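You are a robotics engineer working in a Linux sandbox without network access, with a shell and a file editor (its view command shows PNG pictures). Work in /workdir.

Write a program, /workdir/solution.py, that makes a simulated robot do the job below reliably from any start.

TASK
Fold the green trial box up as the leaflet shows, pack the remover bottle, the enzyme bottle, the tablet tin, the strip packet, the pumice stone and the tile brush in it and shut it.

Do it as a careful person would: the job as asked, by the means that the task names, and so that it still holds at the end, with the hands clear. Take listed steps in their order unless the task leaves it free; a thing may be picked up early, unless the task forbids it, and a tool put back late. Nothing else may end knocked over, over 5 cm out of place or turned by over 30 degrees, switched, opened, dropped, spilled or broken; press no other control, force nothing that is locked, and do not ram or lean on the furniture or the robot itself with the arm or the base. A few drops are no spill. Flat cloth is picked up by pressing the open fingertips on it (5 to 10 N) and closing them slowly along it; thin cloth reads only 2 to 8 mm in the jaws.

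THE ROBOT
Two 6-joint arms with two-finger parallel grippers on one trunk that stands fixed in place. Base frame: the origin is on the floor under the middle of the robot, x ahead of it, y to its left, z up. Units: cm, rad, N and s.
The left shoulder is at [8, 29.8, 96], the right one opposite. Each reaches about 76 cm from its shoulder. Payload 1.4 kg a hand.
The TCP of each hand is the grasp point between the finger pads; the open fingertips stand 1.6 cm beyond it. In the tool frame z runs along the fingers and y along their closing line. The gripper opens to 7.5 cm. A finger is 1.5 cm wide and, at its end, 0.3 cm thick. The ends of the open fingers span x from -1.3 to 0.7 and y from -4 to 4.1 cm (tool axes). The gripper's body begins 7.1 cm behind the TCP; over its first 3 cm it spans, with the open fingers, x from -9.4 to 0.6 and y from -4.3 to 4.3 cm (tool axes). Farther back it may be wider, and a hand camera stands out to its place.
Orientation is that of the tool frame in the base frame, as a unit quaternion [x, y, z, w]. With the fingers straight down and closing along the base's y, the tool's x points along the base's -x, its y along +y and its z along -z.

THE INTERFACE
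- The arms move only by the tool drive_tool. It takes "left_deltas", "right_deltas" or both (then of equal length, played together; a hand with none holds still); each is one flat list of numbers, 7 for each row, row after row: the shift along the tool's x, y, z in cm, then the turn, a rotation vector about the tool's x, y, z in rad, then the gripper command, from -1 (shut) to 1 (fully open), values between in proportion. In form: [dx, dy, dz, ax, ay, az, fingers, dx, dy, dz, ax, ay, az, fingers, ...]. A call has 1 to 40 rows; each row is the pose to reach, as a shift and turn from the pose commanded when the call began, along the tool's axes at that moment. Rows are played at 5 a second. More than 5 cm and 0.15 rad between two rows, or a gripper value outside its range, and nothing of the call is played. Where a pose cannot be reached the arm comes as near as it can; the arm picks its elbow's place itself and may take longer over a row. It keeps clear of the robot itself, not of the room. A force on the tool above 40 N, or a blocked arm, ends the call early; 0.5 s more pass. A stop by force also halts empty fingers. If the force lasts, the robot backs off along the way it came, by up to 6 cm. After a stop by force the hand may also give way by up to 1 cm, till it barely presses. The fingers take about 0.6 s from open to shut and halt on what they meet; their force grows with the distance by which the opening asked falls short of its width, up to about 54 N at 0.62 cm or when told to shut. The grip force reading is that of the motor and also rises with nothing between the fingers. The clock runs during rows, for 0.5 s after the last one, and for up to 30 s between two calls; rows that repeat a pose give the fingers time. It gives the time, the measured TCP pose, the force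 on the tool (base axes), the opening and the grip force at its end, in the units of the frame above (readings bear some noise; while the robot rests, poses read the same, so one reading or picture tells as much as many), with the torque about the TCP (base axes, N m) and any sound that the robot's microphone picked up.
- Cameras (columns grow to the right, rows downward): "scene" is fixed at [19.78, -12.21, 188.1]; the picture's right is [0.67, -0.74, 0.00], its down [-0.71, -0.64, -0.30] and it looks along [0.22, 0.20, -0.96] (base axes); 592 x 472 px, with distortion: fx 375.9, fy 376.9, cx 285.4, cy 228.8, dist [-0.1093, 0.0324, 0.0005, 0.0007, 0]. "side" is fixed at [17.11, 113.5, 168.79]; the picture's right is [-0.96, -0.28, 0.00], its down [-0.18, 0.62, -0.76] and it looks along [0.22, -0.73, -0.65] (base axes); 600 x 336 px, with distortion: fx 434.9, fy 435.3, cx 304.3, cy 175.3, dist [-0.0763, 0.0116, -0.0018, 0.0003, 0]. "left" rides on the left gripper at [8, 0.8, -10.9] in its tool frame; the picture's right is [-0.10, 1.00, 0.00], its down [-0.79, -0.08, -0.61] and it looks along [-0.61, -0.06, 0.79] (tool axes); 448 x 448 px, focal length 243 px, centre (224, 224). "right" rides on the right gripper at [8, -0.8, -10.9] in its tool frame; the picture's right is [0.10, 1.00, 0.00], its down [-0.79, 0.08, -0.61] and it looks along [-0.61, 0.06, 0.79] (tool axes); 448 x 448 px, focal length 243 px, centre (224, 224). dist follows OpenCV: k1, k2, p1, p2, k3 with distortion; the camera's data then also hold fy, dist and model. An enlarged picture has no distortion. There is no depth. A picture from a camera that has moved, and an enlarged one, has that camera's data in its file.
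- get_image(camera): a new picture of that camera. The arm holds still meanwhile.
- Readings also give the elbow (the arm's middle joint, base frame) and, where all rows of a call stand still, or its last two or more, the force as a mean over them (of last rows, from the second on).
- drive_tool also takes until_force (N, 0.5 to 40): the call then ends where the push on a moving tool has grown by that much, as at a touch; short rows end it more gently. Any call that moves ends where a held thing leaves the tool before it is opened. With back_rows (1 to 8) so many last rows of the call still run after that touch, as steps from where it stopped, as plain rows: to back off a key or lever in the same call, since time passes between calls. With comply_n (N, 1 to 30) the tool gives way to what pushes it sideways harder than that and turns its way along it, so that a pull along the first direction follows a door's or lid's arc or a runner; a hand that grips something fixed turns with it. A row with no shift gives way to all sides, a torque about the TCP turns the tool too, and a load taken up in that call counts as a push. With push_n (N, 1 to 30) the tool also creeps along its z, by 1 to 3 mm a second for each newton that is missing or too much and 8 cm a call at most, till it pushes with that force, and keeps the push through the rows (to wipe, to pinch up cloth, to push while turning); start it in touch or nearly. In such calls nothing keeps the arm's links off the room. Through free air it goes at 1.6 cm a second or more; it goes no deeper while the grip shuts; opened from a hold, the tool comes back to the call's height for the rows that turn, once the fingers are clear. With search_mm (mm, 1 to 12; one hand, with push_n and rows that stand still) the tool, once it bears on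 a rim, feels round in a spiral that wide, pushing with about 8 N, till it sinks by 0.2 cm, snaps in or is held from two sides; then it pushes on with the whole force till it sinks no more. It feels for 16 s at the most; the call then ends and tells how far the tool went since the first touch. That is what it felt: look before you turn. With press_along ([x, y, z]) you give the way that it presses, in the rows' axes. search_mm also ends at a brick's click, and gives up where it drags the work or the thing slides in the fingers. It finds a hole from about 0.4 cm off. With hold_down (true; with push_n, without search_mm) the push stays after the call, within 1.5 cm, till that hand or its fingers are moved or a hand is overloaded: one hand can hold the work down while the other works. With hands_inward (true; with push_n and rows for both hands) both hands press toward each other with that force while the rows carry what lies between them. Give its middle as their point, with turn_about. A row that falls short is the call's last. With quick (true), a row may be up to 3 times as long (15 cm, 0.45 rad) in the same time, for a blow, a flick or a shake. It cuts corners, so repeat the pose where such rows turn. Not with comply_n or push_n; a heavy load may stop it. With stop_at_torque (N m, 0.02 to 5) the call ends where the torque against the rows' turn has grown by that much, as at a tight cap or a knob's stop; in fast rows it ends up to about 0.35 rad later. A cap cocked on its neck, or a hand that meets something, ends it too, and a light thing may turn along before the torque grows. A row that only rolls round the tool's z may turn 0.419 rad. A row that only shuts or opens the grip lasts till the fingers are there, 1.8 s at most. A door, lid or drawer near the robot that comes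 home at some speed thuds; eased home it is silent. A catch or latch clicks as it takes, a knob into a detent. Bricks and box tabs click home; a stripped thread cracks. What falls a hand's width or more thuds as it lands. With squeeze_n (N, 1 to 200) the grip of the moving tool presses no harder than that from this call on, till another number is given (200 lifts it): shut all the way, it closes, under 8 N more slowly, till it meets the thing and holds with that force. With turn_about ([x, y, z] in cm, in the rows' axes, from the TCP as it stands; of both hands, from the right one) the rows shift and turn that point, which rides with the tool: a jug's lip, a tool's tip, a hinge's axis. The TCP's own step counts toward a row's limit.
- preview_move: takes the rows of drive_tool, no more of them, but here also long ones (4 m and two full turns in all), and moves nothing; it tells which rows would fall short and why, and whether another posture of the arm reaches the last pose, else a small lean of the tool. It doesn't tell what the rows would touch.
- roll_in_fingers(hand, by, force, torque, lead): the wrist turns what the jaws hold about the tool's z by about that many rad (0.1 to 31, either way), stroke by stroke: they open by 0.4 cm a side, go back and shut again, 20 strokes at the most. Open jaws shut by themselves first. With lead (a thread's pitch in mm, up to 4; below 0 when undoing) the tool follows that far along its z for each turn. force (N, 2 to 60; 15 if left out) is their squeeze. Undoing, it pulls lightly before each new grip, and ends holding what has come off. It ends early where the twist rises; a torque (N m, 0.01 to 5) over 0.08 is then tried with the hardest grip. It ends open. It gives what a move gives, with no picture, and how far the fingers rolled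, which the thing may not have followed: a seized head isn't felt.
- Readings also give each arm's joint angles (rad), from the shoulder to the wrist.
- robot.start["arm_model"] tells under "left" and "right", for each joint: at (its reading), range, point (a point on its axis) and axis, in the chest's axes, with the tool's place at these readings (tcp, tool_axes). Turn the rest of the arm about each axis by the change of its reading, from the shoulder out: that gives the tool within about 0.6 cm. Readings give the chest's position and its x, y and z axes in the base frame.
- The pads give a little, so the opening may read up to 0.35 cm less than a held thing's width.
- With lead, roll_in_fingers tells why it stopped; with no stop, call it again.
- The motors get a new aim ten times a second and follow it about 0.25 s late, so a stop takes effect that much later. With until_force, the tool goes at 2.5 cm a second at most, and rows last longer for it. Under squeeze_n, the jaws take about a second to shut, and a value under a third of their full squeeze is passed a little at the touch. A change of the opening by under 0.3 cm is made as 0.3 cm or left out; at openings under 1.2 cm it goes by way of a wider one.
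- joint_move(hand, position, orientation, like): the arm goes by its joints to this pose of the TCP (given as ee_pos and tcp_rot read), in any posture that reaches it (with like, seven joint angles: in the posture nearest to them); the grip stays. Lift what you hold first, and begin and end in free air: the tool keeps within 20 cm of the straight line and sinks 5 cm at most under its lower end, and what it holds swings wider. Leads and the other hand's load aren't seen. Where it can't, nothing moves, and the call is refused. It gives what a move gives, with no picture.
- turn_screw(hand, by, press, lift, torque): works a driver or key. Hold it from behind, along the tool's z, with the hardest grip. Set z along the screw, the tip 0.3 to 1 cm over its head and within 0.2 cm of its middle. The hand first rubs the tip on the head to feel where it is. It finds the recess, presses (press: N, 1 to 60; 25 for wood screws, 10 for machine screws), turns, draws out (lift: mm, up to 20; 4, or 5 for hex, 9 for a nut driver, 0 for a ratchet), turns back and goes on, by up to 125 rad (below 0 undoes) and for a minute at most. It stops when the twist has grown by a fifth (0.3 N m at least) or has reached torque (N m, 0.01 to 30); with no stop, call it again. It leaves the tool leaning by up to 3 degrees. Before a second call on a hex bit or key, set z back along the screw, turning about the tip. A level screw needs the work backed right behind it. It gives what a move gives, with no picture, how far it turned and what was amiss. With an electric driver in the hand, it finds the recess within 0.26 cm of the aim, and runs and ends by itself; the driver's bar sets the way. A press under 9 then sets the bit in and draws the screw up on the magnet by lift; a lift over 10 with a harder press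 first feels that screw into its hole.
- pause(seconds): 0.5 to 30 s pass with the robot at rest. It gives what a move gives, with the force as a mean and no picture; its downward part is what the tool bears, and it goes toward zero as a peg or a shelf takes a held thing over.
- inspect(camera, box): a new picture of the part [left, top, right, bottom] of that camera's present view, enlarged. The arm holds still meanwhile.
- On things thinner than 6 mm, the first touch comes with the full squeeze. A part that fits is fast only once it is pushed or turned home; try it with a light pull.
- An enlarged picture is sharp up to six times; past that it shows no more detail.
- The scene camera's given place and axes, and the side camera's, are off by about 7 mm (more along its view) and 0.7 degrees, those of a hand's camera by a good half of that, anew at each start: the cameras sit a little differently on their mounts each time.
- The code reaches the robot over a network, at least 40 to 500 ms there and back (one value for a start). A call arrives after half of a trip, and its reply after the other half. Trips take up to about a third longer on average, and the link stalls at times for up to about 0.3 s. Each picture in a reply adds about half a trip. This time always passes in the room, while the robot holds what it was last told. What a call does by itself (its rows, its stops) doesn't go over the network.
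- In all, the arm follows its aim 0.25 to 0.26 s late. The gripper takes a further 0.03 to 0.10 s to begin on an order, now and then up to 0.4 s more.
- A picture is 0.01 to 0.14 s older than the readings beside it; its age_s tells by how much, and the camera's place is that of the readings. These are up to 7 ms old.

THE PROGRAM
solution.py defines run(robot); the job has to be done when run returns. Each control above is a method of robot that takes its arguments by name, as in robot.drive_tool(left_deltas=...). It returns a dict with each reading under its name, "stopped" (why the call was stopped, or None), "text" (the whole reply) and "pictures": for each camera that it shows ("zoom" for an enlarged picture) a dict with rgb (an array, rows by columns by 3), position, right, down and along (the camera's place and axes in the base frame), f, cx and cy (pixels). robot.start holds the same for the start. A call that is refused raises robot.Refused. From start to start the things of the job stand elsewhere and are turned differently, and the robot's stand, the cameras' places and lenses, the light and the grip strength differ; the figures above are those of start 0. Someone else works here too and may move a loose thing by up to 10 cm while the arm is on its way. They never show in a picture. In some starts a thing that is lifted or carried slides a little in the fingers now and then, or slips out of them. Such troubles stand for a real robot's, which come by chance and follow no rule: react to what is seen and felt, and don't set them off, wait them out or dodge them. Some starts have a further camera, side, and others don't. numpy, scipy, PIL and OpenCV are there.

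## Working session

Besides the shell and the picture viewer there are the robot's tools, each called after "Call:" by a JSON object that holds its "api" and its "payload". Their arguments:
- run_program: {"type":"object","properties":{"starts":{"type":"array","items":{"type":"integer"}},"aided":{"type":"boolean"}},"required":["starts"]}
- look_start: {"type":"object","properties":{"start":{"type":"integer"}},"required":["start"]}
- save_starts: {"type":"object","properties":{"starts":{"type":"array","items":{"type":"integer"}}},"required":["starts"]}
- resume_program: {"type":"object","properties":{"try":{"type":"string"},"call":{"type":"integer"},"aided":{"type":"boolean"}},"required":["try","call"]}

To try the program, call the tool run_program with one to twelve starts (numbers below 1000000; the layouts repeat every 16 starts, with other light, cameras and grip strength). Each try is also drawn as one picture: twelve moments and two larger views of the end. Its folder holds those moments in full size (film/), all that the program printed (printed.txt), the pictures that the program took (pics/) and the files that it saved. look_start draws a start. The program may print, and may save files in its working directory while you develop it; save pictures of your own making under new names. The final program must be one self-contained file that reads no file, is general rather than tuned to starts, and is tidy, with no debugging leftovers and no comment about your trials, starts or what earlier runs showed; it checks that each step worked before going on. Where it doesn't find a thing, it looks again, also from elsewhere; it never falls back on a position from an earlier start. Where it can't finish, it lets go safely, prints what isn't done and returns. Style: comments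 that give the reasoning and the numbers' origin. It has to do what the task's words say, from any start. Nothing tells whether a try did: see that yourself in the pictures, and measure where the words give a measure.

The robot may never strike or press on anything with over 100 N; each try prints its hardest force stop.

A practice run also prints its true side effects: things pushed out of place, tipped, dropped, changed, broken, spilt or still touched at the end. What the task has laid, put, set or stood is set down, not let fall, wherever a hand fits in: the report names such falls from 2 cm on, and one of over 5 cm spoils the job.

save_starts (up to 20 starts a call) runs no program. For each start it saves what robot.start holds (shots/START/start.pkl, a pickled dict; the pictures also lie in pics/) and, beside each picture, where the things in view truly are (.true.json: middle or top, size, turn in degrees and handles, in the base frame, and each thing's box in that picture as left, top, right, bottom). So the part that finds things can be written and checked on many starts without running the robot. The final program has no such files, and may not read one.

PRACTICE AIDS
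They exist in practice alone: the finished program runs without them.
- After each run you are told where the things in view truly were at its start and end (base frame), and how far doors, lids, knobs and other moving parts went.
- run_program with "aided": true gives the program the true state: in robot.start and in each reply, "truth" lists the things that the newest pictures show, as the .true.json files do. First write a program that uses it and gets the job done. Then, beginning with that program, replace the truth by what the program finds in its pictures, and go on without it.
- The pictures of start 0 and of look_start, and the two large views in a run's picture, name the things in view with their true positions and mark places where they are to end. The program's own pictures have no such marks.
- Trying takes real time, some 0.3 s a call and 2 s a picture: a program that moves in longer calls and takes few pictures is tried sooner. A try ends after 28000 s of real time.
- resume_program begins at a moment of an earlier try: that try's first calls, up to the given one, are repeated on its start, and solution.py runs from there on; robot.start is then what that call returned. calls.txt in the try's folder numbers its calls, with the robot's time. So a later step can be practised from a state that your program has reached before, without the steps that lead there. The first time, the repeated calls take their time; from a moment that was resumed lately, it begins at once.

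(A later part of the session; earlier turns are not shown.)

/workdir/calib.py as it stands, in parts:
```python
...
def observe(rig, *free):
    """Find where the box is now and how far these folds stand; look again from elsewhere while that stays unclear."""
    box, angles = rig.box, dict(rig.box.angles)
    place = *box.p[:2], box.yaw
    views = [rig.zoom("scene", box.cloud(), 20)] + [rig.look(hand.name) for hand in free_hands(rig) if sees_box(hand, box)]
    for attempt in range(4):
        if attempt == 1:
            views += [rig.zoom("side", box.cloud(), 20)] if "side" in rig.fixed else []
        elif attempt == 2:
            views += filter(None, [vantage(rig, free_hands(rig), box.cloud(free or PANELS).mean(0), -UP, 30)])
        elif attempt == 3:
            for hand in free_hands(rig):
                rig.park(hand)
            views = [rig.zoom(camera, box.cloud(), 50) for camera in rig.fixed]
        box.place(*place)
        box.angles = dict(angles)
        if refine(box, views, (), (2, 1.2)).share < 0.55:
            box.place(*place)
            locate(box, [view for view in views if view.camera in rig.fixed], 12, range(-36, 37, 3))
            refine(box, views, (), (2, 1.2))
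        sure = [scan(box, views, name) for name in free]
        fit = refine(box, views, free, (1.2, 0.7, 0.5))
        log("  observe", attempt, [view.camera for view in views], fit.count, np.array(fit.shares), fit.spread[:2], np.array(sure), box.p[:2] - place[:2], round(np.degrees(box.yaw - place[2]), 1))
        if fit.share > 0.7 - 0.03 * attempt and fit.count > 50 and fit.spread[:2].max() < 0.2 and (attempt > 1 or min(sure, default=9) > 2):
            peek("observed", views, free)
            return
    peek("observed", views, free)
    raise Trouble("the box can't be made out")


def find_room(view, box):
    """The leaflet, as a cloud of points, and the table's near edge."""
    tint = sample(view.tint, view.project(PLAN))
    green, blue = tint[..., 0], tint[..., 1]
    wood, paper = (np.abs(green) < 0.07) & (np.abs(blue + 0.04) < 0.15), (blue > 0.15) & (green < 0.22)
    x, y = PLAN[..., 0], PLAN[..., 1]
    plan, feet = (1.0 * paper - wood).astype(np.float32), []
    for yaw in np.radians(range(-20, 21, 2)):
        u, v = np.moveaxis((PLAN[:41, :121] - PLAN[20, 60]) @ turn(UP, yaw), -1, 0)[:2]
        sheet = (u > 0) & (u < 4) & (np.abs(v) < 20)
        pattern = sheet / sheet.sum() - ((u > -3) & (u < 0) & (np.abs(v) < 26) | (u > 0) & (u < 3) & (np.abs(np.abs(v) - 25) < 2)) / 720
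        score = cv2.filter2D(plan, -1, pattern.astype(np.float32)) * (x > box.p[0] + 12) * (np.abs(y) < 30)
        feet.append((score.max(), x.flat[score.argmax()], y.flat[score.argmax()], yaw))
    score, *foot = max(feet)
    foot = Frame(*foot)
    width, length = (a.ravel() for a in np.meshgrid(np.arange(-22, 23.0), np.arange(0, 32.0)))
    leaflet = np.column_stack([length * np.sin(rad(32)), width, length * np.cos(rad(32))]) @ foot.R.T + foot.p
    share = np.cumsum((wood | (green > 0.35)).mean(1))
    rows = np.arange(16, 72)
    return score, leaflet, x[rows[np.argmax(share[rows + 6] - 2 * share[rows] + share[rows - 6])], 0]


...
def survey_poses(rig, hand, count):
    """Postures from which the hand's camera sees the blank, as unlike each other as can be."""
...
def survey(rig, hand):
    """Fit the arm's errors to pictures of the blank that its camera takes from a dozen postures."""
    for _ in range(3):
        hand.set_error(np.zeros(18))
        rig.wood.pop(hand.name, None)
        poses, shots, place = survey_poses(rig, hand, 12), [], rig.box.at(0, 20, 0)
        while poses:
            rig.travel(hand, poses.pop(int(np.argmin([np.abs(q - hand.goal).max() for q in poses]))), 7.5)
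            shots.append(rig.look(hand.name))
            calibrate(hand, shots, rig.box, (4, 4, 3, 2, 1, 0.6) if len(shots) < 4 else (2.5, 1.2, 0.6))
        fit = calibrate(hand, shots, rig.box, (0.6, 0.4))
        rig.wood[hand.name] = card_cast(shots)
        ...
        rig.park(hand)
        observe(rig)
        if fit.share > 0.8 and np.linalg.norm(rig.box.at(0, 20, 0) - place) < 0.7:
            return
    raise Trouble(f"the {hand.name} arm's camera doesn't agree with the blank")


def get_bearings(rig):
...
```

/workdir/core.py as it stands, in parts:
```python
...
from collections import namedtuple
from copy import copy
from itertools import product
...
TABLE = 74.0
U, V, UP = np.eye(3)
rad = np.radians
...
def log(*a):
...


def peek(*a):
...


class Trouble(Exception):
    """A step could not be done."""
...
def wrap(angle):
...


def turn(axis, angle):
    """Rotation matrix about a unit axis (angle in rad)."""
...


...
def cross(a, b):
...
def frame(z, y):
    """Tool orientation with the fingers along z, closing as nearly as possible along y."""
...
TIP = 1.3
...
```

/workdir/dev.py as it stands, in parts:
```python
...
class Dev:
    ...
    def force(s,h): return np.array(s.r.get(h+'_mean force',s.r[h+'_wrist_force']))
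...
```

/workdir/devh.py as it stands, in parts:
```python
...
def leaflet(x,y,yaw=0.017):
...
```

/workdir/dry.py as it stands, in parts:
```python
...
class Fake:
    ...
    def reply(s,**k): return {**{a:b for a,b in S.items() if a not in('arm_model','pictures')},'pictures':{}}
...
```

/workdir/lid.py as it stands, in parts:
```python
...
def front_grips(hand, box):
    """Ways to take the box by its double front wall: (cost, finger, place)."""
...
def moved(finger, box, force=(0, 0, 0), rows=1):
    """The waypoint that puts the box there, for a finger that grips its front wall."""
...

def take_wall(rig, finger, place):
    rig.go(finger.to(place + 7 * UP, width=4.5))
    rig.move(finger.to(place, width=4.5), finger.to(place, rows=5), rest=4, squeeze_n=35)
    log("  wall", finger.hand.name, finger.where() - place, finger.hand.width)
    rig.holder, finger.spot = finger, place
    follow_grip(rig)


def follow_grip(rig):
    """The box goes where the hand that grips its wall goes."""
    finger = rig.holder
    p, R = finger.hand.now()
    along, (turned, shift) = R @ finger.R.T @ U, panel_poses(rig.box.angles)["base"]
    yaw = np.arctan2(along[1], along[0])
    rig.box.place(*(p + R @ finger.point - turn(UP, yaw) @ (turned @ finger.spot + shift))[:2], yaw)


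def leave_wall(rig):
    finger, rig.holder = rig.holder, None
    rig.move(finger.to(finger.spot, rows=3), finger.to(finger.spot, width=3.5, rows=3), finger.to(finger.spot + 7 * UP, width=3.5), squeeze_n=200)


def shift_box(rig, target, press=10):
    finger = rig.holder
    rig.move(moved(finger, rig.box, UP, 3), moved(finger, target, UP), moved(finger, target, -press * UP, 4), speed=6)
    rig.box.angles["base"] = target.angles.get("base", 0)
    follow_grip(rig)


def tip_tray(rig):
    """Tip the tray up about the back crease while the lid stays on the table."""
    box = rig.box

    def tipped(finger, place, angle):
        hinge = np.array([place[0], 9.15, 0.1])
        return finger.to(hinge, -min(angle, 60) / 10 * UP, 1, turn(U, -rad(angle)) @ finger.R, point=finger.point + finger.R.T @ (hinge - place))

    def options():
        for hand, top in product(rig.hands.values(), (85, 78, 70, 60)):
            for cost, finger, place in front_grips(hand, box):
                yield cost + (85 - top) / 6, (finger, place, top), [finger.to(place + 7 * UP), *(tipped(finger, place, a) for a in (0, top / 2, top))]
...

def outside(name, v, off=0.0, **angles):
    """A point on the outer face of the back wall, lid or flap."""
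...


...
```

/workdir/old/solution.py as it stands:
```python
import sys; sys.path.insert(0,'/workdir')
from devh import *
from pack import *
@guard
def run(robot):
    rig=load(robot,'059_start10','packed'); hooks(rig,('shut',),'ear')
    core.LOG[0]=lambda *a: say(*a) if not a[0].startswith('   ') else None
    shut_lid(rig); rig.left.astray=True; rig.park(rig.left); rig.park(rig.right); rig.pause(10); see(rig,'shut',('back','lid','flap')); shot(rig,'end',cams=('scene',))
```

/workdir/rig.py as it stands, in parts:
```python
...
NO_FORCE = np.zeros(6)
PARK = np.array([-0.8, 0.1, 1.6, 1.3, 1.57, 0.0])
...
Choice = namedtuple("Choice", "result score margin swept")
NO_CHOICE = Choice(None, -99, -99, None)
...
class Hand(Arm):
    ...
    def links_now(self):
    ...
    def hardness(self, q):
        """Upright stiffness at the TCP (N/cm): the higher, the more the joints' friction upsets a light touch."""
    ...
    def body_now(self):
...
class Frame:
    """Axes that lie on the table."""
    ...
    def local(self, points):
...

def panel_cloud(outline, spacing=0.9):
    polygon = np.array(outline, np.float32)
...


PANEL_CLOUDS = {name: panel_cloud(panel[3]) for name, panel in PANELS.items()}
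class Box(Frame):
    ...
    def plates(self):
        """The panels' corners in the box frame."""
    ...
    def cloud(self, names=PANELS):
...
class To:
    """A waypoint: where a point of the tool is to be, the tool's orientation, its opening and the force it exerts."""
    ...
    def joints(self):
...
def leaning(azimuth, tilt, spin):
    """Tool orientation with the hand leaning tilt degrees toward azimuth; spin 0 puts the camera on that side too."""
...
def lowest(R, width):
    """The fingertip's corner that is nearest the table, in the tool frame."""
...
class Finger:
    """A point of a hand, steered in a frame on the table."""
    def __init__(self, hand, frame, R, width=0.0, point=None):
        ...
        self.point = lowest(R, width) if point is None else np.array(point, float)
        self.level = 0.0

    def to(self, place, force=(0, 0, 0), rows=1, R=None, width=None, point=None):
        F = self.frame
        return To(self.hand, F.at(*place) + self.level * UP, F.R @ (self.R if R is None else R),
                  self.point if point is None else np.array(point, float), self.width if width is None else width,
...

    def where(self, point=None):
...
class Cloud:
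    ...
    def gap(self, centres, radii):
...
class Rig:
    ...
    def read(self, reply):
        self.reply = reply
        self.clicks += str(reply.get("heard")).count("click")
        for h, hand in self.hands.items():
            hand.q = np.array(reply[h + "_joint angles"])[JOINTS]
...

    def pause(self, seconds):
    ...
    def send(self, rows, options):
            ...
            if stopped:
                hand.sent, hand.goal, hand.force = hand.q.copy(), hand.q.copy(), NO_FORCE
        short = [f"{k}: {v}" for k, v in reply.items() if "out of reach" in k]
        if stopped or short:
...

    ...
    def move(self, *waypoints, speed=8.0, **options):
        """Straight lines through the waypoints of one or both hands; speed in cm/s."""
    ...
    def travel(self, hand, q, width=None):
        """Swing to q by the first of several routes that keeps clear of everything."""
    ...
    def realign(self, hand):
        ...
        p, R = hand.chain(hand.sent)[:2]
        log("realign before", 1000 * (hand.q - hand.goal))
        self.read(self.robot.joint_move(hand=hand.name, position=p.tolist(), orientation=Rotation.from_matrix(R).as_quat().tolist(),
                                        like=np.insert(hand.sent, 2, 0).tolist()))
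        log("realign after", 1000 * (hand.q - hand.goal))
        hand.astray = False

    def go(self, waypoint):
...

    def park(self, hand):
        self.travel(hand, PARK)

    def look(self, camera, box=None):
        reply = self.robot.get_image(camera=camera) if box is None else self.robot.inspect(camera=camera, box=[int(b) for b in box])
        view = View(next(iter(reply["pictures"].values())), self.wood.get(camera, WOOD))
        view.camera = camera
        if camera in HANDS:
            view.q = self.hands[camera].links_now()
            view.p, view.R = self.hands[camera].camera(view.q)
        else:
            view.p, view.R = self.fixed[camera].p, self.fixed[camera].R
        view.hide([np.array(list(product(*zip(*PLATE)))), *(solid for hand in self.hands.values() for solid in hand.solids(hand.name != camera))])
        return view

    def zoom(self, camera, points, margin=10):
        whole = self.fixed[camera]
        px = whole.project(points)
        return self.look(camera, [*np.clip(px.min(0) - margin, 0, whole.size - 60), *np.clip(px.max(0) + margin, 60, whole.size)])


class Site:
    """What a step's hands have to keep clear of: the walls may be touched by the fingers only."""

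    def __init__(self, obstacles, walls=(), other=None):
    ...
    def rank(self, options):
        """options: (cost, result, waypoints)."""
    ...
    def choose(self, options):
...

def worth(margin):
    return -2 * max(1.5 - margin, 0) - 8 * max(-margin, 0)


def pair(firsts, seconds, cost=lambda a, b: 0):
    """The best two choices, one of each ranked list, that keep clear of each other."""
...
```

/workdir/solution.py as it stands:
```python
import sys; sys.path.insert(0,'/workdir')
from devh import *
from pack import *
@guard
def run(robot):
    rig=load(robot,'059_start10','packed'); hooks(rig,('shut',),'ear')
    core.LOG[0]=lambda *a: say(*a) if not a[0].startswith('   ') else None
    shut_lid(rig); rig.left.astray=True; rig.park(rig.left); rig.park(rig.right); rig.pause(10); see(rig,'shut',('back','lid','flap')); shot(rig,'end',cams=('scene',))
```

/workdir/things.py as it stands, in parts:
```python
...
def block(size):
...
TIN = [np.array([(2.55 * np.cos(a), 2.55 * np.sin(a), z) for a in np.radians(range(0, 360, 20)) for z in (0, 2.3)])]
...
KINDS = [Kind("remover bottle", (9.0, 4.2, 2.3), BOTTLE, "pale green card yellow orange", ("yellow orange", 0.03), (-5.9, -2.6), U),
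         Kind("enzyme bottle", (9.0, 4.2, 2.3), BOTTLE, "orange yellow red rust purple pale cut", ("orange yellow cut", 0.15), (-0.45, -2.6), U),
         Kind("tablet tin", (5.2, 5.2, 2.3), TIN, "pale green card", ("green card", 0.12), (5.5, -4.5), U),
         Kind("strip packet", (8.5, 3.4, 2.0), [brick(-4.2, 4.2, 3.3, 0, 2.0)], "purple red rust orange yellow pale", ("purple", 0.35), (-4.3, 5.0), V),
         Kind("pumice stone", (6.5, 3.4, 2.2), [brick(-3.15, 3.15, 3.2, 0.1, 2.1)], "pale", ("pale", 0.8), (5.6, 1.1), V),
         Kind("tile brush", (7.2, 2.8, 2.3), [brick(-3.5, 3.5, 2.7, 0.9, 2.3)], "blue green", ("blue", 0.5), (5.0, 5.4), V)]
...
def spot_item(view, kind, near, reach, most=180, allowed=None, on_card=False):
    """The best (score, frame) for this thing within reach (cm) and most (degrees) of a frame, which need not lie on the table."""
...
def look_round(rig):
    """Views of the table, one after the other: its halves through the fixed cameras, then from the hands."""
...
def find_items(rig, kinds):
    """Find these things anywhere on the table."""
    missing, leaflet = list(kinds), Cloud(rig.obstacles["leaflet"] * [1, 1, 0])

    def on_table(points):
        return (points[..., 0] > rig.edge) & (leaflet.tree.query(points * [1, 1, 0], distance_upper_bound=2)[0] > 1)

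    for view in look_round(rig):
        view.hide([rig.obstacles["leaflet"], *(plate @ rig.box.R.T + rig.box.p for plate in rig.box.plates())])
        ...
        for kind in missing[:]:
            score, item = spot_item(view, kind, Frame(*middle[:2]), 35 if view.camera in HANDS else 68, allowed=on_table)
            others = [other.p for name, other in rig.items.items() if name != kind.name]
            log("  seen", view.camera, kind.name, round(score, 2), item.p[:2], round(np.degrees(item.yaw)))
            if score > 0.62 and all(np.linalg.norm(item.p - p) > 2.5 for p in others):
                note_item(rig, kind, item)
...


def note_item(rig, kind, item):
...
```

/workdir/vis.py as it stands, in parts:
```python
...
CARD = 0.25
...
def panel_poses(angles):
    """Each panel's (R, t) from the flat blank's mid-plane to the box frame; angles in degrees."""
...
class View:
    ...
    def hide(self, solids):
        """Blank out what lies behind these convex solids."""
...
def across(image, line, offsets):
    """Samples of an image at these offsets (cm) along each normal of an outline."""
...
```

View /workdir/v/a.png

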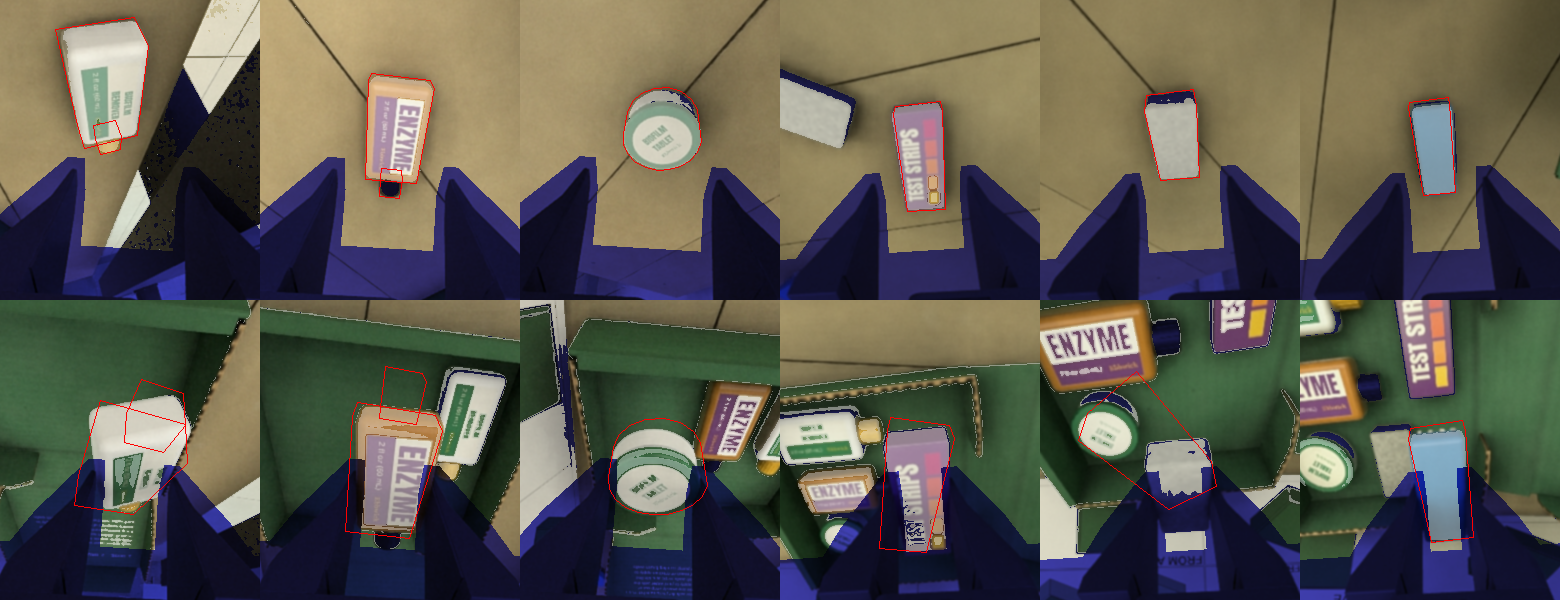

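```bash
cd /workdir
ls runs/047_start10 | head -20; for r in 047 048 055 056 057 059; do echo "== $r"; grep -v '^import\|^from\|^@guard\|core.LOG' runs/${r}_start10/solution.py 2>/dev/null | cut -c1-330; done; grep -v '^    sweep\|travel' runs/047_start10/log.txt | cut -c1-200 | head -50
```

```text
calls.txt
film
film.png
log.txt
pics
printed.txt
rolled_right.pkl
rolled_right.png
rolled_side.pkl
rolled_side.png
solution.py
st_ears.pkl
st_front.pkl
st_rolled.pkl
st_sides.pkl
== 047
def run(robot):
    rig=load(robot,'038_start10','sides'); hooks(rig); rig.box.angles.update(far=80,near=86)
    bend_side_again(rig,1,(8,12,16,20)); rig.box.angles['far']=fold.LOOK[1]('far')
    save('sides',rig)
    for s,e in ((1,1),(-1,1),(1,-1),(-1,-1)):
        fold_ear(rig,s,e); say(fold.LOOK[0]('ear'))
    save('ears',rig)
    nudge_side(rig,1); nudge_side(rig,-1)
    raise_front(rig)
    save('front',rig)
    roll_over(rig)
    shot(rig,'rolled',(0,-8,3),14,('side','right')); save('rolled',rig)
== 048
def run(robot):
    rig=load(robot,'047_start10','ears'); hooks(rig); rig.box.angles['near back ear']=17
    fold_ear(rig,-1,1); say(fold.LOOK[0]('ear'), fold.LOOK[0]('ear','scene'))
    nudge_side(rig,1); nudge_side(rig,-1)
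    raise_front(rig)
    save('front',rig)
    roll_over(rig)
    let_go(rig); rig.park(rig.right); rig.park(rig.left); sync(rig)
    shot(rig,'rolled',(0,0,3),16,('side','scene')); save('rolled',rig)
== 055
def run(robot):
    rig=load(robot,'048_start10','front'); hooks(rig,('back',),'ear')
    roll_over(rig); save('rolled',rig)
    raise_back(rig); sync(rig,('left','scene'))
    shot(rig,'back',(0,10,8),22,('side','scene')); save('back',rig)
== 056
def see(rig,name,free):
    b=Box(*rig.box.p[:2],rig.box.yaw,rig.box.angles); v=rig.zoom('scene',b.cloud(),25); r=fit_box(b,[v],free,spans=(40,25,12,8,5,3)); keep(v,name,b,rig)
    say('SEE',r and (r['n'],r['good']),b.p[:2]-rig.bias[:2],np.degrees(b.yaw-rig.bias[2]).round(1),{n:round(b.angles.get(n,0)) for n in free},'model',rig.box.p[:2]-rig.bias[:2],np.degrees(rig.box.yaw-rig.bias[2]).round(1),rig.robot.state())
    sync(rig,pose=False)
def run(robot):
    rig=load(robot,'055_start10','rolled'); hooks(rig,('tip','wing','flap'),'ear')
    let_go(rig)
    tip_tray(rig); leave_wall(rig); rig.park(rig.left)
    W,F=Box(41,-5,rad(28)),Box(40,2,rad(5))
    hold_wall(rig,[W,F]); shift_box(rig,W); see(rig,'tipped',('back','lid')); save('tipped',rig)
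    fold_wing(rig,1); see(rig,'far',('back','lid','far wing'))
    fold_wing(rig,-1); see(rig,'near',('back','lid','far wing','near wing')); save('wings',rig)
    rig.park(rig.left); shift_box(rig,F); fold_flap(rig); rig.park(rig.left); see(rig,'flap',('back','lid','far wing','near wing','flap')); save('flap',rig)
== 057
def run(robot):
    rig=load(robot,'055_start10','rolled'); hooks(rig,('wing','flap'),'ear')
    let_go(rig)
    tip_tray(rig); leave_wall(rig); rig.park(rig.left)
    W,F=Box(40,-4,rad(30),{'base':20}),Box(40,2,rad(5))
    hold_wall(rig,[W,F]); shift_box(rig,W); see(rig,'tipped',('base','back','lid')); save('tipped',rig)
    fold_wing(rig,1); rig.park(rig.left); see(rig,'far',('back','lid','far wing'))
    fold_wing(rig,-1); rig.park(rig.left); see(rig,'near',('back','lid','far wing','near wing')); save('wings',rig)
    shift_box(rig,F); see(rig,'flat',('back','lid')); fold_flap(rig); rig.park(rig.left); see(rig,'flap',('back','lid','far wing','near wing','flap')); save('flap',rig)
== 059
def run(robot):
    rig=load(robot,'057_start10','wings'); hooks(rig,('shut','item'),'ear')
    rig.box.angles.update(back=27,lid=-2)
    F=Box(40,2,rad(5))
    shift_box(rig,F); see(rig,'flat',('back',),take=False); sync(rig); rig.box.angles.update(back=27,lid=-2,flap=0,base=0); rig.box.angles.update({'far wing':84,'near wing':84}); fold_flap(rig); rig.park(rig.left); shift_box(rig,Box(41,-1,rad(10))); leave_wall(rig); rig.park(rig.right)
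    see(rig,'flap',('back','flap'),take=False); a=rig.box.angles; sync(rig); rig.box.angles=a; a['flap']=69; save('flap',rig)
    for k in KINDS:
        t=rig.robot.truth[k.name]; pack_item(rig,k,Frame(*(t['centre'][:2]+rig.bias[:2]),rad(t['yaw'])))
        if k.name=='tablet tin': rig.park(rig.right)
    rig.park(rig.left); see(rig,'packed',('back','flap'),take=False); sync(rig); rig.box.angles=a; save('packed',rig)
    for n in ITEMN: t=rig.robot.truth[n]; say(n,rig.box.local(t['centre']+np.r_[rig.bias[:2],0]),round(t['yaw']-np.degrees(rig.box.yaw)),t['tilt'])
    shut_lid(rig); rig.park(rig.left); rig.park(rig.right); see(rig,'shut',('back','lid','flap')); shot(rig,'end')
began 09:50:56
PLAN right 11 -2.3 2.0
  hold left [0. 5. 0.] [-0.27  0.46 -0.17] [-4.3   0.97 22.62]
  overbent 8 145.68696356545792 far=143 fBE=-18 fFE=-18 near=86
  rest far=84 fBE=-5 fFE=-5 near=86 nBE=-10
  overbent 12 156.03653457112938 far=150 fBE=-38 fFE=-38 near=86
  rest far=89 fBE=-17 fFE=-12 near=86 nBE=-10
CHECKPOINT sides 122
PLAN left 24 -2.3 2.3
  hold right [ -4. -14.   0.] [-0.41 -0.05 -0.22] [ 0.65 -0.23 13.77]
ear far back ear [-0.34 -0.94  0.  ] [ 0.  0. -1.]
  at [ 0.75 -0.15  0.2 ] [-2.03  1.45  0.72]
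fBE=83 fFE=-11 nFE=-10
ear near back ear [ 0.    0.87 -0.5 ] [ 0.   -0.5  -0.87]
  at [-1.45  5.13 -0.79] [-4.1  13.36 10.44]
fBE=83 nBE=17 nFE=-10
PLAN right 25 -6.5 0.2
  hold left [-4. 14.  0.] [-0.41  0.23  0.04] [ 0.18 -0.54 18.06]
ear far front ear [-0.33  0.91 -0.26] [ 0.09 -0.24 -0.97]
  at [0.56 0.26 0.26] [-2.21 -1.93  0.43]
fFE=85 nBE=17
ear near front ear [0. 1. 0.] [ 0.  0. -1.]
  at [-0.64 -0.08 -0.06] [ 1.95  0.02 -0.5 ]
nBE=17 nFE=84
CHECKPOINT ears 145
  nudged [-0.44 -0.2  -0.59] far=92 fBE=83 fFE=85 nBE=17
  nudged [ 0.22  0.05 -0.09] near=92 nBE=17 nFE=84
end [  0.   -20.02   0.  ] [-1.  0. -0.] [ 0.    0.71 -0.71]
  down [-0.29 -0.78  0.  ] level -0.47
  pried nBE=17 nFE=84
  under [ 0.3  -0.07  0.18] [  2.57 -14.68   2.26] nBE=17 nFE=84
  up [-0.05  1.09  0.58] fBE=83 fFE=85 nBE=17 nFE=84
CHECKPOINT front 163
  roll [-0.47 -0.25 -1.01] 2.42 [0.07 0.25 0.69] fFE=85 inner=6 nBE=17 nFE=84 top=30
  roll [-0.22  0.01 -0.66] 0.0 [ 1.65  1.28 -0.54] fFE=85 inner=6 nBE=17 nFE=84 top=30
rolled [172] far=89? fBE=83? fFE=85 inner=6? near=87? nBE=17 nFE=84 top=30 box [40.0, -0.5, 74.2] 10.0 t0
CHECKPOINT rolled 172
took 403 s calls,real,robot: {'drive_tool': [47.0, 358.0, 184.0], 't': 470.0, 'pause': [2.0, 20.0, 9.0], 'get_image': [16.0, 20.0, 0.0], 'inspect': [1.0, 1.0, 0.0]}
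```

```bash
cd /workdir && cp fold.py lid.py pack.py devh.py old/ && python3 - <<'E'
s=open('rig.py').read()
s=s.replace('''        self.level = 0.0

    def to(self''','''        self.level, self.trim = 0.0, np.zeros(3)

    def to(self''').replace("F.at(*place) + self.level * UP,","F.at(*(place + self.trim)) + self.level * UP,")
s=s.replace('''                hand.sent, hand.goal, hand.force = hand.q.copy(), hand.q.copy(), NO_FORCE
''','''                hand.sent, hand.goal, hand.force, hand.astray = hand.q.copy(), hand.q.copy(), NO_FORCE, True
''')
s=s.replace('''        view = View(next(iter(reply''','''        self.clicks += str(reply.get("heard")).count("click")
        view = View(next(iter(reply''')
s=s.replace('''def worth(margin):''','''def chosen(choice, what):
    log("PLAN", what, round(choice.score, 1), round(choice.margin, 1))
    if choice.result is None:
        raise Trouble(f"the hands find no room to {what}")
    return choice.result


def worth(margin):''')
s=s.replace('''        log("realign before", 1000 * (hand.q - hand.goal))
''','').replace('''log("realign after",''','''log("realign",''')
s=s.replace('''    def park(self, hand):
        self.travel(hand, PARK)
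''','''    def park(self, hand):
        if np.abs(hand.goal - PARK).max() > 0.05:
            self.travel(hand, PARK)

    def back_off(self):
        """After trouble: stop pushing, let go of the card, and draw both hands back along their fingers."""
        hands = sorted(self.hands.values(), key=lambda hand: bool(self.holder) and self.holder.hand is hand)
        self.holder = None
        for hand in hands:
            (p, R), hand.goal, hand.load = hand.now(), hand.links_now(), None
            here = To(hand, p, R, np.zeros(3), max(hand.opening, min(hand.width + 2, 7.5)), np.zeros(3), 4)
            for way in (UP - 6 * R[:, 2], 6 * UP, 2 * UP - 2 * R[:, 2]) if np.abs(hand.goal - PARK).max() > 0.2 else ():
                with suppress(Trouble):
                    self.move(here, To(hand, p + way, R, np.zeros(3), here.width, np.zeros(3), 1), squeeze_n=200)
                    break
        for hand in hands + hands[:1]:
            with suppress(Trouble):
                self.park(hand)

    def station(self, x, y, yaw, angles={}):
        """A place for the box, given relative to where the arms really stand."""
        shift = (self.left.error[9:11] + self.right.error[9:11]) / 2
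        return Box(*(shift + [x, y]), rad(yaw), angles)
''')
open('rig.py','w').write(s)
s=open('core.py').read()
s=s.replace("from copy import copy","from contextlib import suppress\nfrom copy import copy")
open('core.py','w').write(s)
s=open('calib.py').read()
s=s.replace('''            peek("observed", views, free)
            return
''','''            peek("observed", views, free)
            return np.linalg.norm(box.p[:2] - place[:2]) + 15 * abs(wrap(box.yaw - place[2]))
''').replace("chosen","poses")
s=s.replace('''def find_room(''','''def check_place(rig):
    """Look once more before a hand goes to work: the plan holds only while the box is about where it was."""
    if observe(rig) > 2.5:
        raise Trouble("the box has been moved")


def find_room(''')
s=s.replace("poses, shots, place = survey_poses(rig, hand, 12), [], rig.box.at(0, 20, 0)","poses, shots = survey_poses(rig, hand, 12), []")
s=s.replace('''        observe(rig)
        if fit.share > 0.8 and np.linalg.norm(rig.box.at(0, 20, 0) - place) < 0.7:''','''        if observe(rig) < 0.7 and fit.share > 0.8:''')
open('calib.py','w').write(s)
s=open('things.py').read()
s=s.replace('''    missing, leaflet = list(kinds), Cloud(rig.obstacles["leaflet"] * [1, 1, 0])

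    def on_table(points):
        return (points[..., 0] > rig.edge) & (leaflet.tree.query(points * [1, 1, 0], distance_upper_bound=2)[0] > 1)

    for view in look_round(rig):''','''    missing = list(kinds)
    for kind in kinds:
        rig.items.pop(kind.name, None)
        rig.obstacles.pop(kind.name, None)

    def vacant(points):
        taken = Cloud(*(cloud * [1, 1, 0] for cloud in rig.obstacles.values()))
        return (points[..., 0] > rig.edge) & (taken.tree.query(points * [1, 1, 0], distance_upper_bound=2)[0] > 1)

    for view in look_round(rig):''').replace("allowed=on_table","allowed=vacant").replace('''            others = [other.p for name, other in rig.items.items() if name != kind.name]
''','').replace("if score > 0.62 and all(np.linalg.norm(item.p - p) > 2.5 for p in others):","if score > 0.66:")
open('things.py','w').write(s)
E
cat > fold.py <<'E'
from things import *

SIDES = {1: "far", -1: "near"}


def ramp(out, lean, slant, flip):
    """Tool orientation with one pad facing the box as a ramp; slant leans the hand along the edge, camera first."""
    tilt = turn(np.cross(UP, out), rad(lean))
    return frame(tilt @ turn(out, -flip * rad(slant)) @ -UP, tilt @ out * flip)


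def pad_side(R, out):
    """Which finger (the sign of the tool's y) lies toward out."""
    return np.sign(R[:, 1] @ out)


class Arc:
    """A fingertip's way round a crease: angles (degrees) count from out toward over; radii is a table of (angle, radius)."""

    def __init__(self, hinge, out, over, *radii):
        self.hinge, self.out, self.over, self.radii = hinge, out, over, np.array(radii).T

    def ray(self, angle):
        return np.cos(rad(angle)) * self.out + np.sin(rad(angle)) * self.over

    def at(self, angle, beyond=0.0):
        return self.hinge + (np.interp(angle, *self.radii) + beyond) * self.ray(angle)

    def angle(self, place):
        d = place - self.hinge
        return 90 + np.degrees(np.arctan2(-d @ self.out, d @ self.over))


def sweep(rig, finger, arc, goal, force, most, step=14):
    """Push a panel round its crease. Each aim lies just ahead of where the finger has really got to, and the push grows while it lags."""
    angle, more, stuck = arc.angle(finger.where()), 0.0, 0
    while angle < goal - 3 and stuck < 2:
        aim = min(angle + step, goal)
        rig.move(finger.to(arc.at(aim), force(angle) + more * arc.ray(angle + 90)), rest=1)
        last, angle = angle, arc.angle(finger.where())
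        log("    sweep %.0f more %.1f" % (angle, more), finger.where() - arc.at(angle), finger.hand.felt)
        stuck += more >= most and angle < last + 2
        more = np.clip(more + 2.5 * (0.7 - (angle - last) / (aim - last)), -2, most)
    return angle


def raised(box, *stages):
    """Points of the panels that stand off the table, now and at these further stages of folding."""
    points = np.vstack([Box(*box.p[:2], box.yaw, {**box.angles, **stage}).cloud() for stage in ({}, *stages)])
    return points[points[:, 2] > TABLE + 0.7]


def holders(rig, hand, box, spots, force, walls):
    """Ranked ways for this hand to press the box down at one of the spots."""
    def options():
        for azimuth, tilt, spin in product(range(0, 360, 45), (10, 22, 34, 46), (-100, -50, 0, 50, 100)):
            finger = Finger(hand, box, leaning(azimuth, tilt, spin))
            for u, v in spots:
                press = finger.to((u, v, 0.3), force)
                q = press.joints()
                give = 1 if q is None else np.abs(hand.push(q, press.force)[3:]).max()
                if give < 0.18:
                    yield (tilt / 40) ** 2 + abs(spin) / 300 + 5 * give, (finger, np.array([u, v, 0.0]), force), [press]
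    return Site([*rig.obstacles.values(), walls]).rank(options())


def hold(rig, finger, spot, force):
    rig.go(finger.to(spot + 5 * UP))
    rig.move(finger.to(spot + UP), finger.to(spot + 0.2 * UP, rows=3), finger.to(spot + 0.2 * UP, force, 4))
    rig.holder, finger.spot = finger, spot
    log("  hold", finger.hand.name, spot, finger.where() - spot, finger.hand.felt)


def let_go(rig):
    if rig.holder:
        finger, rig.holder = rig.holder, None
        place = finger.where()
        rig.move(finger.to(place, rows=3), finger.to(place + 6 * UP))


def with_holder(rig, what, hand, workers, spots, force, walls):
    """The best of these ways for one hand to work while the other holds the box down, which it then does."""
    if rig.holder and rig.holder.hand is hand.other and cdist([rig.holder.spot[:2]], spots).min() < 3:
        choice = pair(workers, [Choice(rig.holder, 0, 9, hand.other.body_now())])
        if choice.margin > 0:
            return chosen(choice, what)[0]
    let_go(rig)
    worker, holder = chosen(pair(workers, holders(rig, hand.other, rig.box, spots, force, walls)), what)
    hold(rig, *holder)
    return worker


def approach(rig, waypoint):
    """Go to the start of a step, and take a last look from there."""
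    rig.go(waypoint)
    check_place(rig)


def touch_down(rig, finger, place):
    approach(rig, finger.to(place + 4 * UP))
    rig.move(finger.to(place + UP), finger.to(place - 0.2 * UP, rows=4), finger.to(place - 0.2 * UP, -3 * UP, 2))
    finger.level += np.clip(finger.where()[2], -1, 1)
    log("  down", finger.where() - place, "level", round(finger.level, 2))


def pry(rig, finger, edge, out, push, rise):
    low = edge + 0.4 * rise * UP
    rig.move(finger.to(edge, -0.3 * push * out - 2 * UP, 3), finger.to(edge, -push * out - 2 * UP, 3), finger.to(edge, -push * out, 3),
             finger.to(edge + rise * UP, -push * out, 12), finger.to(low, -0.6 * push * out, 4), finger.to(low, rows=3), finger.to(low + 1.2 * out))


def side_arc(hinge, out):
    return Arc(hinge, out, UP, (0, 4.95), (22, 4.75), (55, 4.6), (80, 4.1), (140, 4.2))


def side_workers(rig, hand, box, s):
    out = s * U

    def options():
        for v, slant, flip, lean in product((7, 3.5, 0, -3.5, -7), (0, 15, 30, 42), (1, -1), (18, 12)):
            finger, arc = Finger(hand, box, ramp(out, lean, slant, flip), 7.5), side_arc(10.15 * out + v * V, out)
            landing = finger.to(arc.at(0, 1.2))
            if landing.joints() is not None and landing.place[0] > rig.edge + 1:
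                yield hand.hardness(landing.joints()) / 3 + (18 - lean) / 6, (finger, arc), \
                    [landing, finger.to(arc.at(0, 0.2), -12 * out), *(finger.to(arc.at(a), push * arc.ray(a + 90)) for a, push in ((60, 4.5), (100, 4.5), (148, 12)))]
    return Site(rig.obstacles.values(), [raised(box)]).rank(options())


def plan_side(rig, box, s):
    name, best = SIDES[s], NO_CHOICE
    walls = raised(box, {name: 60}, {name: 100}, {name: 135})
    for hand in rig.hands.values():
        workers = side_workers(rig, hand, box, s)
        if workers:
            spots = [(-s * u, -hand.side * v) for u in (2, 6) for v in (6, 2, -2)]
            best = max(best, pair(workers, holders(rig, hand.other, box, spots, 7 * s * U - 20 * UP, walls),
                                  lambda worker, holder: abs(worker[1].hinge[1] - holder[1][1]) / 6), key=lambda c: c.score)
    return best


def fold_side(rig, s):
    name, out = SIDES[s], s * U
    (finger, arc), holder = chosen(plan_side(rig, rig.box, s), f"raise the {name} side")
    log("side", finger.hand.name, arc.hinge, finger.R[:, 0], finger.R[:, 2])
    hold(rig, *holder)
    angle = rig.box.angles.get(name, 0)
    if angle < 40:
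        touch_down(rig, finger, arc.at(0, 1))
        if angle < 7:
            pry(rig, finger, arc.at(0, 0.2), out, 12, 2.8)
            peek("pried", name)
        rig.move(finger.to(arc.at(0, 1), -2 * UP, 5), finger.to(arc.at(0), -2 * UP, 4), finger.to(arc.at(0), -8 * out - 2 * UP, 3),
                 *(finger.to(arc.at(a), -push * out + 2 * UP, 3) for a, push in ((8, 8), (18, 8), (30, 6))))
    else:
        approach(rig, finger.to(arc.at(angle - 22, 2) + 4 * UP))
        rig.move(finger.to(arc.at(angle - 22, 2)), finger.to(arc.at(angle - 15), rows=3))
    if sweep(rig, finger, arc, 132, lambda a: 4 * arc.ray(a + 90) - np.interp(a, (30, 60), (3, 0)) * arc.ray(a), 5) > 120:
        for push in (11, 14, 17):
            rig.move(finger.to(arc.at(148), push * arc.ray(238), 5))
            log("  overbent", push, round(arc.angle(finger.where())), finger.where() - arc.at(148), finger.hand.felt)
            if arc.angle(finger.where()) > 151:
                break
        if arc.angle(finger.where()) < 168:
            rig.pause(10)
        peek("overbent", name)
    rig.move(*(finger.to(arc.at(a), rows=2) for a in np.arange(min(arc.angle(finger.where()) - 10, 135), 60, -15)), finger.to(arc.hinge + 3 * out + 8 * UP))
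    rig.box.angles[name] = 88
    let_go(rig)


def carry_box(rig, target):
    """Slide the blank to another place by one of its raised sides."""
    box = rig.box

    def options():
        for hand, s, v, slant, flip in product(rig.hands.values(), SIDES, (-4, 0, 4), (0, 20), (1, -1)):
            R, grip = ramp(s * U, 0, slant, flip), np.array([10.15 * s, v, 3.4])
            here, there = Finger(hand, box, R, 4.0, (0, 0, 0)), Finger(hand, target, R, 4.0, (0, 0, 0))
            if box.angles.get(SIDES[s], 0) > 70:
                yield abs(v) / 10 + slant / 50, (here, there, grip, s), [here.to(grip + 0.5 * s * U), here.to(grip + 5 * UP), there.to(grip), there.to(grip + 5 * UP)]
    here, there, grip, s = chosen(Site(rig.obstacles.values()).choose(options()), "move the blank")
    free = grip + 0.3 * s * U
    rig.park(here.hand.other)
    approach(rig, here.to(free + 5 * UP))
    rig.move(here.to(free), here.to(grip, width=0, rows=5), rest=3)
    log("  gripped", here.hand.name, grip, here.hand.width)
    if here.hand.width < 0.08:
        raise Trouble("the fingers missed the side")
    rig.move(there.to(grip + 0.2 * UP, width=0), there.to(grip, width=0), speed=5)
    box.place(*target.p[:2], target.yaw)
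    rig.move(there.to(free, rows=4), there.to(free + 5 * UP))


def overhang(R, side, direction):
    """How far a fingertip stands out from its pad's end in a level direction, and how much farther the finger does for each cm above."""
    edges = np.array([(x, side * y, -1) for x in (-1, 0) for y in (0, 0.27)]) @ R.T
    corners = np.array([(x, side * y, 0) for x in (-0.75, 0.75) for y in (0, 0.3)]) @ R.T
    return (corners @ direction).max(), max(0, (edges @ direction / np.maximum(edges[:, 2], 0.1)).max())


def ear_name(s, e):
    return SIDES[s] + (" back ear" if e > 0 else " front ear")


def fold_ear(rig, s, e):
    box, out, name, hand = rig.box, s * U, ear_name(s, e), rig.left if e > 0 else rig.right
    hinge = np.array([s * (10.15 + 1.8 / np.tan(rad(box.angles[SIDES[s]]))), 8.8 * e, 1.8])
    arc, start = Arc(hinge, e * V, -out, (0, 4.2), (60, 4.2), (100, 3.8)), box.angles.get(name, 0) - 22

    def reach(finger, angle):
        tip, slope = overhang(finger.R, pad_side(finger.R, out), arc.ray(angle + 90))
        return tip + 3.2 * slope, slope

    def place(finger, angle):
        return arc.at(angle) - reach(finger, angle)[0] * arc.ray(angle + 90)

    def options():
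        for lean, slant, flip, twist in product((0, 8), (0, 15, 30), (1, -1), (-20, 0, 20)):
            R = turn(UP, rad(twist)) @ ramp(out, lean, slant, flip)
            finger = Finger(hand, box, R, 7.5, (-0.1, 3.75 * pad_side(R, out), TIP))
            cost = sum(reach(finger, a)[0] for a in (0, 0, 0, 25, 50, 100, 155)) / 2 + 15 * max(reach(finger, a)[1] for a in (15, 40))
            yield cost, finger, [finger.to(place(finger, a)) for a in (start, 45, 100, 155)]
    walls = raised(box, {name: 90})
    finger = with_holder(rig, f"fold the {name}", hand, Site(rig.obstacles.values(), [walls]).rank(options()), [(0, -14 * e), (-4, -14 * e)], -12 * UP, walls)
    log("ear", name, finger.R[:, 0], finger.R[:, 2], [round(reach(finger, a)[1], 2) for a in (0, 15, 40)])
    approach(rig, finger.to(place(finger, start) + 5 * UP))
    rig.move(finger.to(place(finger, start)), *(finger.to(place(finger, a), arc.ray(a + 90)) for a in np.linspace(start + 20, 155, 10)), rest=12)
    log("  at", finger.where() - place(finger, 155), hand.felt)
    peek("held", name)
    reached = min(arc.angle(finger.where()), 150)
    rig.move(*(finger.to(place(finger, a)) for a in np.linspace(reached - 15, reached / 2, 4)), finger.to(place(finger, reached / 2 - 5) + 5.5 * UP))
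    box.angles[name] = 0.56 * reached


def nudge_side(rig, s):
    """Folding its ears leaves a side leaning out, where the crease's friction keeps it: push it upright till the ears meet the floor."""
    box, out, hand = rig.box, s * U, rig.right

    def options():
        for v, lean, slant, flip in product((-6, -3, 0, 3, 6), (5, -8, -20), (0, 15, 30), (1, -1)):
            R = ramp(out, lean, slant, flip)
            finger, place = Finger(hand, box, R, 5.0, (0, 2.5 * pad_side(R, out), TIP)), (10.3 + 0.03 * max(-lean, 0)) * out + v * V + 3.4 * UP
            yield slant / 30 + abs(lean - 5) / 20, (finger, place), [finger.to(place + 2.8 * out + 4 * UP), finger.to(place + 2.8 * out), finger.to(place, -3 * out)]
    finger, place = with_holder(rig, f"right the {SIDES[s]} side", hand, Site(rig.obstacles.values(), [raised(box)]).rank(options()), [(0, 4)], -16 * UP, raised(box))
    approach(rig, finger.to(place + 2.8 * out + 4 * UP))
    rig.move(finger.to(place + 2.8 * out), finger.to(place, -3 * out, 5), rest=4)
    log("  nudged", finger.where() - place)
    peek("nudged", SIDES[s])
    rig.move(finger.to(place + 2.5 * out, rows=4), finger.to(place + 2.5 * out + 4 * UP))
    box.angles[SIDES[s]] = 88


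def raise_front(rig):
    """Pry the blank's front end off the table, slide a pad under it as a ramp, and lift it upright."""
    box, hand = rig.box, rig.right

    def options():
        for u, slant, flip, lean in product((0, -2.5, 2.5), (0, 15, 30), (1, -1), (45, 38)):
            steep, flat = (Finger(hand, box, ramp(-V, a, slant, flip), 7.5) for a in (18, lean))
            arc = Arc(np.array([u, -9.15, 0]), -V, UP, (0, 7.4))
            edge = arc.at(0, 3.74)
            q = steep.to(edge).joints()
            if q is not None:
                yield hand.hardness(q) / 3 + (45 - lean) / 7 + slant / 30, (steep, flat, arc, edge), \
                    [steep.to(edge - 1.3 * V), steep.to(edge, 8 * V), flat.to(edge - V), *(flat.to(arc.at(a)) for a in (0, 45, 95))]
    steep, flat, arc, edge = with_holder(rig, "raise the front", hand, Site(rig.obstacles.values(), [raised(box)]).rank(options()),
                                         [(u, 4) for u in (-3, 0, 3)], -4 * V - 18 * UP, raised(box, {"front": 45}, {"front": 90}))
    log("front", edge, flat.R[:, 0], flat.R[:, 2])
    touch_down(rig, steep, edge - 0.8 * V)
    if box.angles.get("front", 0) < 6:
        pry(rig, steep, edge, -V, 8, 5.2)
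        peek("pried", "front")
    flat.level = steep.level
    rig.move(flat.to(edge - 1.2 * V + UP), flat.to(edge - V, -3 * UP, 4))
    flat.level += np.clip(flat.where()[2], -1, 1)
    rig.move(flat.to(edge + 0.1 * UP, rows=3), flat.to(arc.at(0) + 0.3 * UP, 3.6 * V + 1.6 * UP, 8))
    log("  under", flat.where() - arc.at(0), hand.felt)
    rig.move(*(flat.to(arc.at(a), 3 * arc.ray(a + 90)) for a in range(15, 88, 12)), rest=14)
    log("  up", flat.where() - arc.at(87))
    peek("held", "front")
    rig.move(*(flat.to(arc.at(a)) for a in (75, 60, 45)), flat.to(arc.at(35, 5)))
    box.angles["front"] = 52


def roll_over(rig):
    box, hand = rig.box, rig.right
    arc, start = Arc(-9.15 * V, -V, UP, (0, 9.7)), min(box.angles["front"], 65) - 18
    course = [(*arc.at(a)[1:], 3, 20, (a - 50) / 20 * arc.ray(a + 90)) for a in (start, 65, 90)]
    course += [(-7.6, 9.3, 5, 15, (0, 2.5, -2)), (-6.2, 8.2, 6, 8, (0, 1, -4)), (-5.5, 6.8, 5.6, 4, (0, 0, -5)), (-5.3, 5.4, 5, 0, (0, -1, -6)),
               (-5.4, 4.0, 4.3, 0, (0, -1, -6)), (-5.6, 2.5, 3.9, 0, (0, 0, -6)), (-5.7, 1.1, 3.8, -3, (0, 0, -4)), (-7.0, 1.2, 2.9, -10, (0, 0, -2)),
               (-8.4, 1.2, 1.25, -15, (0, 0, 0))]

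    def options():
        for u, slant, flip in product((0, -2), (0, 12, 24), (1, -1)):
            finger = Finger(hand, box, ramp(-V, 0, slant, flip))

            def to(v, z, width, lean, force=(0, 0, 0), rows=3, u=u, finger=finger, slant=slant, flip=flip):
                return finger.to((u, v, z), force, rows, ramp(-V, lean, slant, flip), width, (-0.1, pad_side(finger.R, V) * width / 2, TIP))
            yield abs(u) / 4 + slant / 24, to, [to(*c) for c in course[1::2]]
    to = with_holder(rig, "roll the inner wall over", hand, Site(rig.obstacles.values()).rank(options()), [(u, v) for u in (-3, 0, 3) for v in (4, 7.5)],
                     -16 * UP, raised(box, {"front": 90}, {"front": 90, "top": 90}))
    approach(rig, to(*arc.at(start, 3)[1:], 3, 20))
    rig.clicks = 0
    rig.move(*(to(*c) for c in course), rest=4)
    log("  shut", Finger(hand, box, np.eye(3), 0.0, (0, 0, TIP)).where(), hand.width, hand.felt, rig.clicks)
    peek("shut", "front", "top", "inner")
    rig.move(to(-8.4, 1.0, 1.25, -15, -16 * UP), to(-8.4, 1.0, 1.6, -15, -12 * UP), rest=3)
    log("  drag", Finger(hand, box, np.eye(3), 0.0, (0, 0, TIP)).where(), hand.width, hand.felt, rig.clicks)
    rig.move(to(-8.3, 1.0, 1.95, -15, -5 * UP), to(-8.0, 1.2, 2.8, -12), rest=3)
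    rig.move(to(-7.4, 1.4, 2.8, 0), to(-7.4, 7.2, 2.8, 0), to(-8.8, 6.8, 0, 0), to(-8.8, 5.6, 0, 0, -16 * UP, 5))
    log("  pressed", Finger(hand, box, np.eye(3), 0.0, (0, 0, TIP)).where(), hand.felt, rig.clicks)
    rig.move(to(-8.8, 5.6, 0, 0), to(-8.8, 9, 0, 0))
    box.angles.update(front=90, top=86, inner=94)
E
cat > pack.py <<'E'
from lid import *

GRIP_HEIGHT = 0.7


class Grasp:
    """A way to take a thing by its long sides and to set it down elsewhere. Taken with a lean, it rolls square to the pads."""

    def __init__(self, hand, kind, source, target, slant, flip, lean, offset):
        self.hand, self.width, self.lean = hand, kind.size[1], lean
        self.square, R = ramp(V, 0, slant, flip), ramp(V, lean, slant, flip)
        point = lowest(self.square, 0) * [1, 0, 1] if slant else (-0.1, 0, TIP)
        self.taker, self.putter = Finger(hand, source, R, 0.0, point), Finger(hand, target, self.square, 0.0, point)
        self.spot = np.array([offset, 0, self.height(0.6)])

    def height(self, play):
        return max(GRIP_HEIGHT, 0.35 + np.sin(rad(abs(self.lean))) * (self.width + play + 0.6) / 2)

    def take(self, above=0.0, play=None, rows=1):
        width = 0.0 if play is None else min(self.width + play, 7.5)
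        return self.taker.to((self.spot[0], 0, self.height(play or 0.6) + above), rows=rows, width=width)

    def put(self, above=0.0, play=None, force=(0, 0, 0), rows=1):
        return self.putter.to(self.spot + above * UP, force, rows, width=0.0 if play is None else self.width + play)


def turned(place, angle):
    other = copy(place)
    other.yaw, other.R = place.yaw + angle, place.R @ turn(UP, angle)
    return other


def in_box(rig, item):
    return np.abs(rig.box.local(item.p)[:2]).max() < 9.2


def others(rig, kind):
    return [cloud for name, cloud in rig.obstacles.items() if name != kind.name]


def plan_item(rig, kind, item, target):
    is_round, play = kind.solids is TIN, 1.2 if in_box(rig, item) else 2.4

    def options():
        for hand, yaw, slant, flip, way, lean, offset in product(rig.hands.values(), np.radians(range(0, 180, 20)) if is_round else [0], (0, 15, -15, 30, 42),
                                                                 (1, -1), (0, np.pi), (0, 10, -10, 20, -20), (0,) if is_round else (0, 1.5, -1.5)):
            g = Grasp(hand, kind, turned(item, yaw), turned(target, way), slant, flip, lean, offset)
            swing = abs(wrap(g.putter.frame.yaw - g.taker.frame.yaw))
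            yield abs(slant) / 30 + (lean / 12) ** 2 + abs(offset) / 2 + swing / 15, (g, play), [g.take(0, play), g.take(), g.take(6, play), g.put(0, 0.6), g.put(8, 0.6)]
    return Site([cloud for cloud in others(rig, kind) if np.abs(rig.box.local(cloud.mean(0))[:2]).max() > 9.2], [raised(rig.box)]).choose(options())


def shove(rig, kind, target):
    """Slide a thing that can't be taken where it lies to a better place, with the shut fingertips."""
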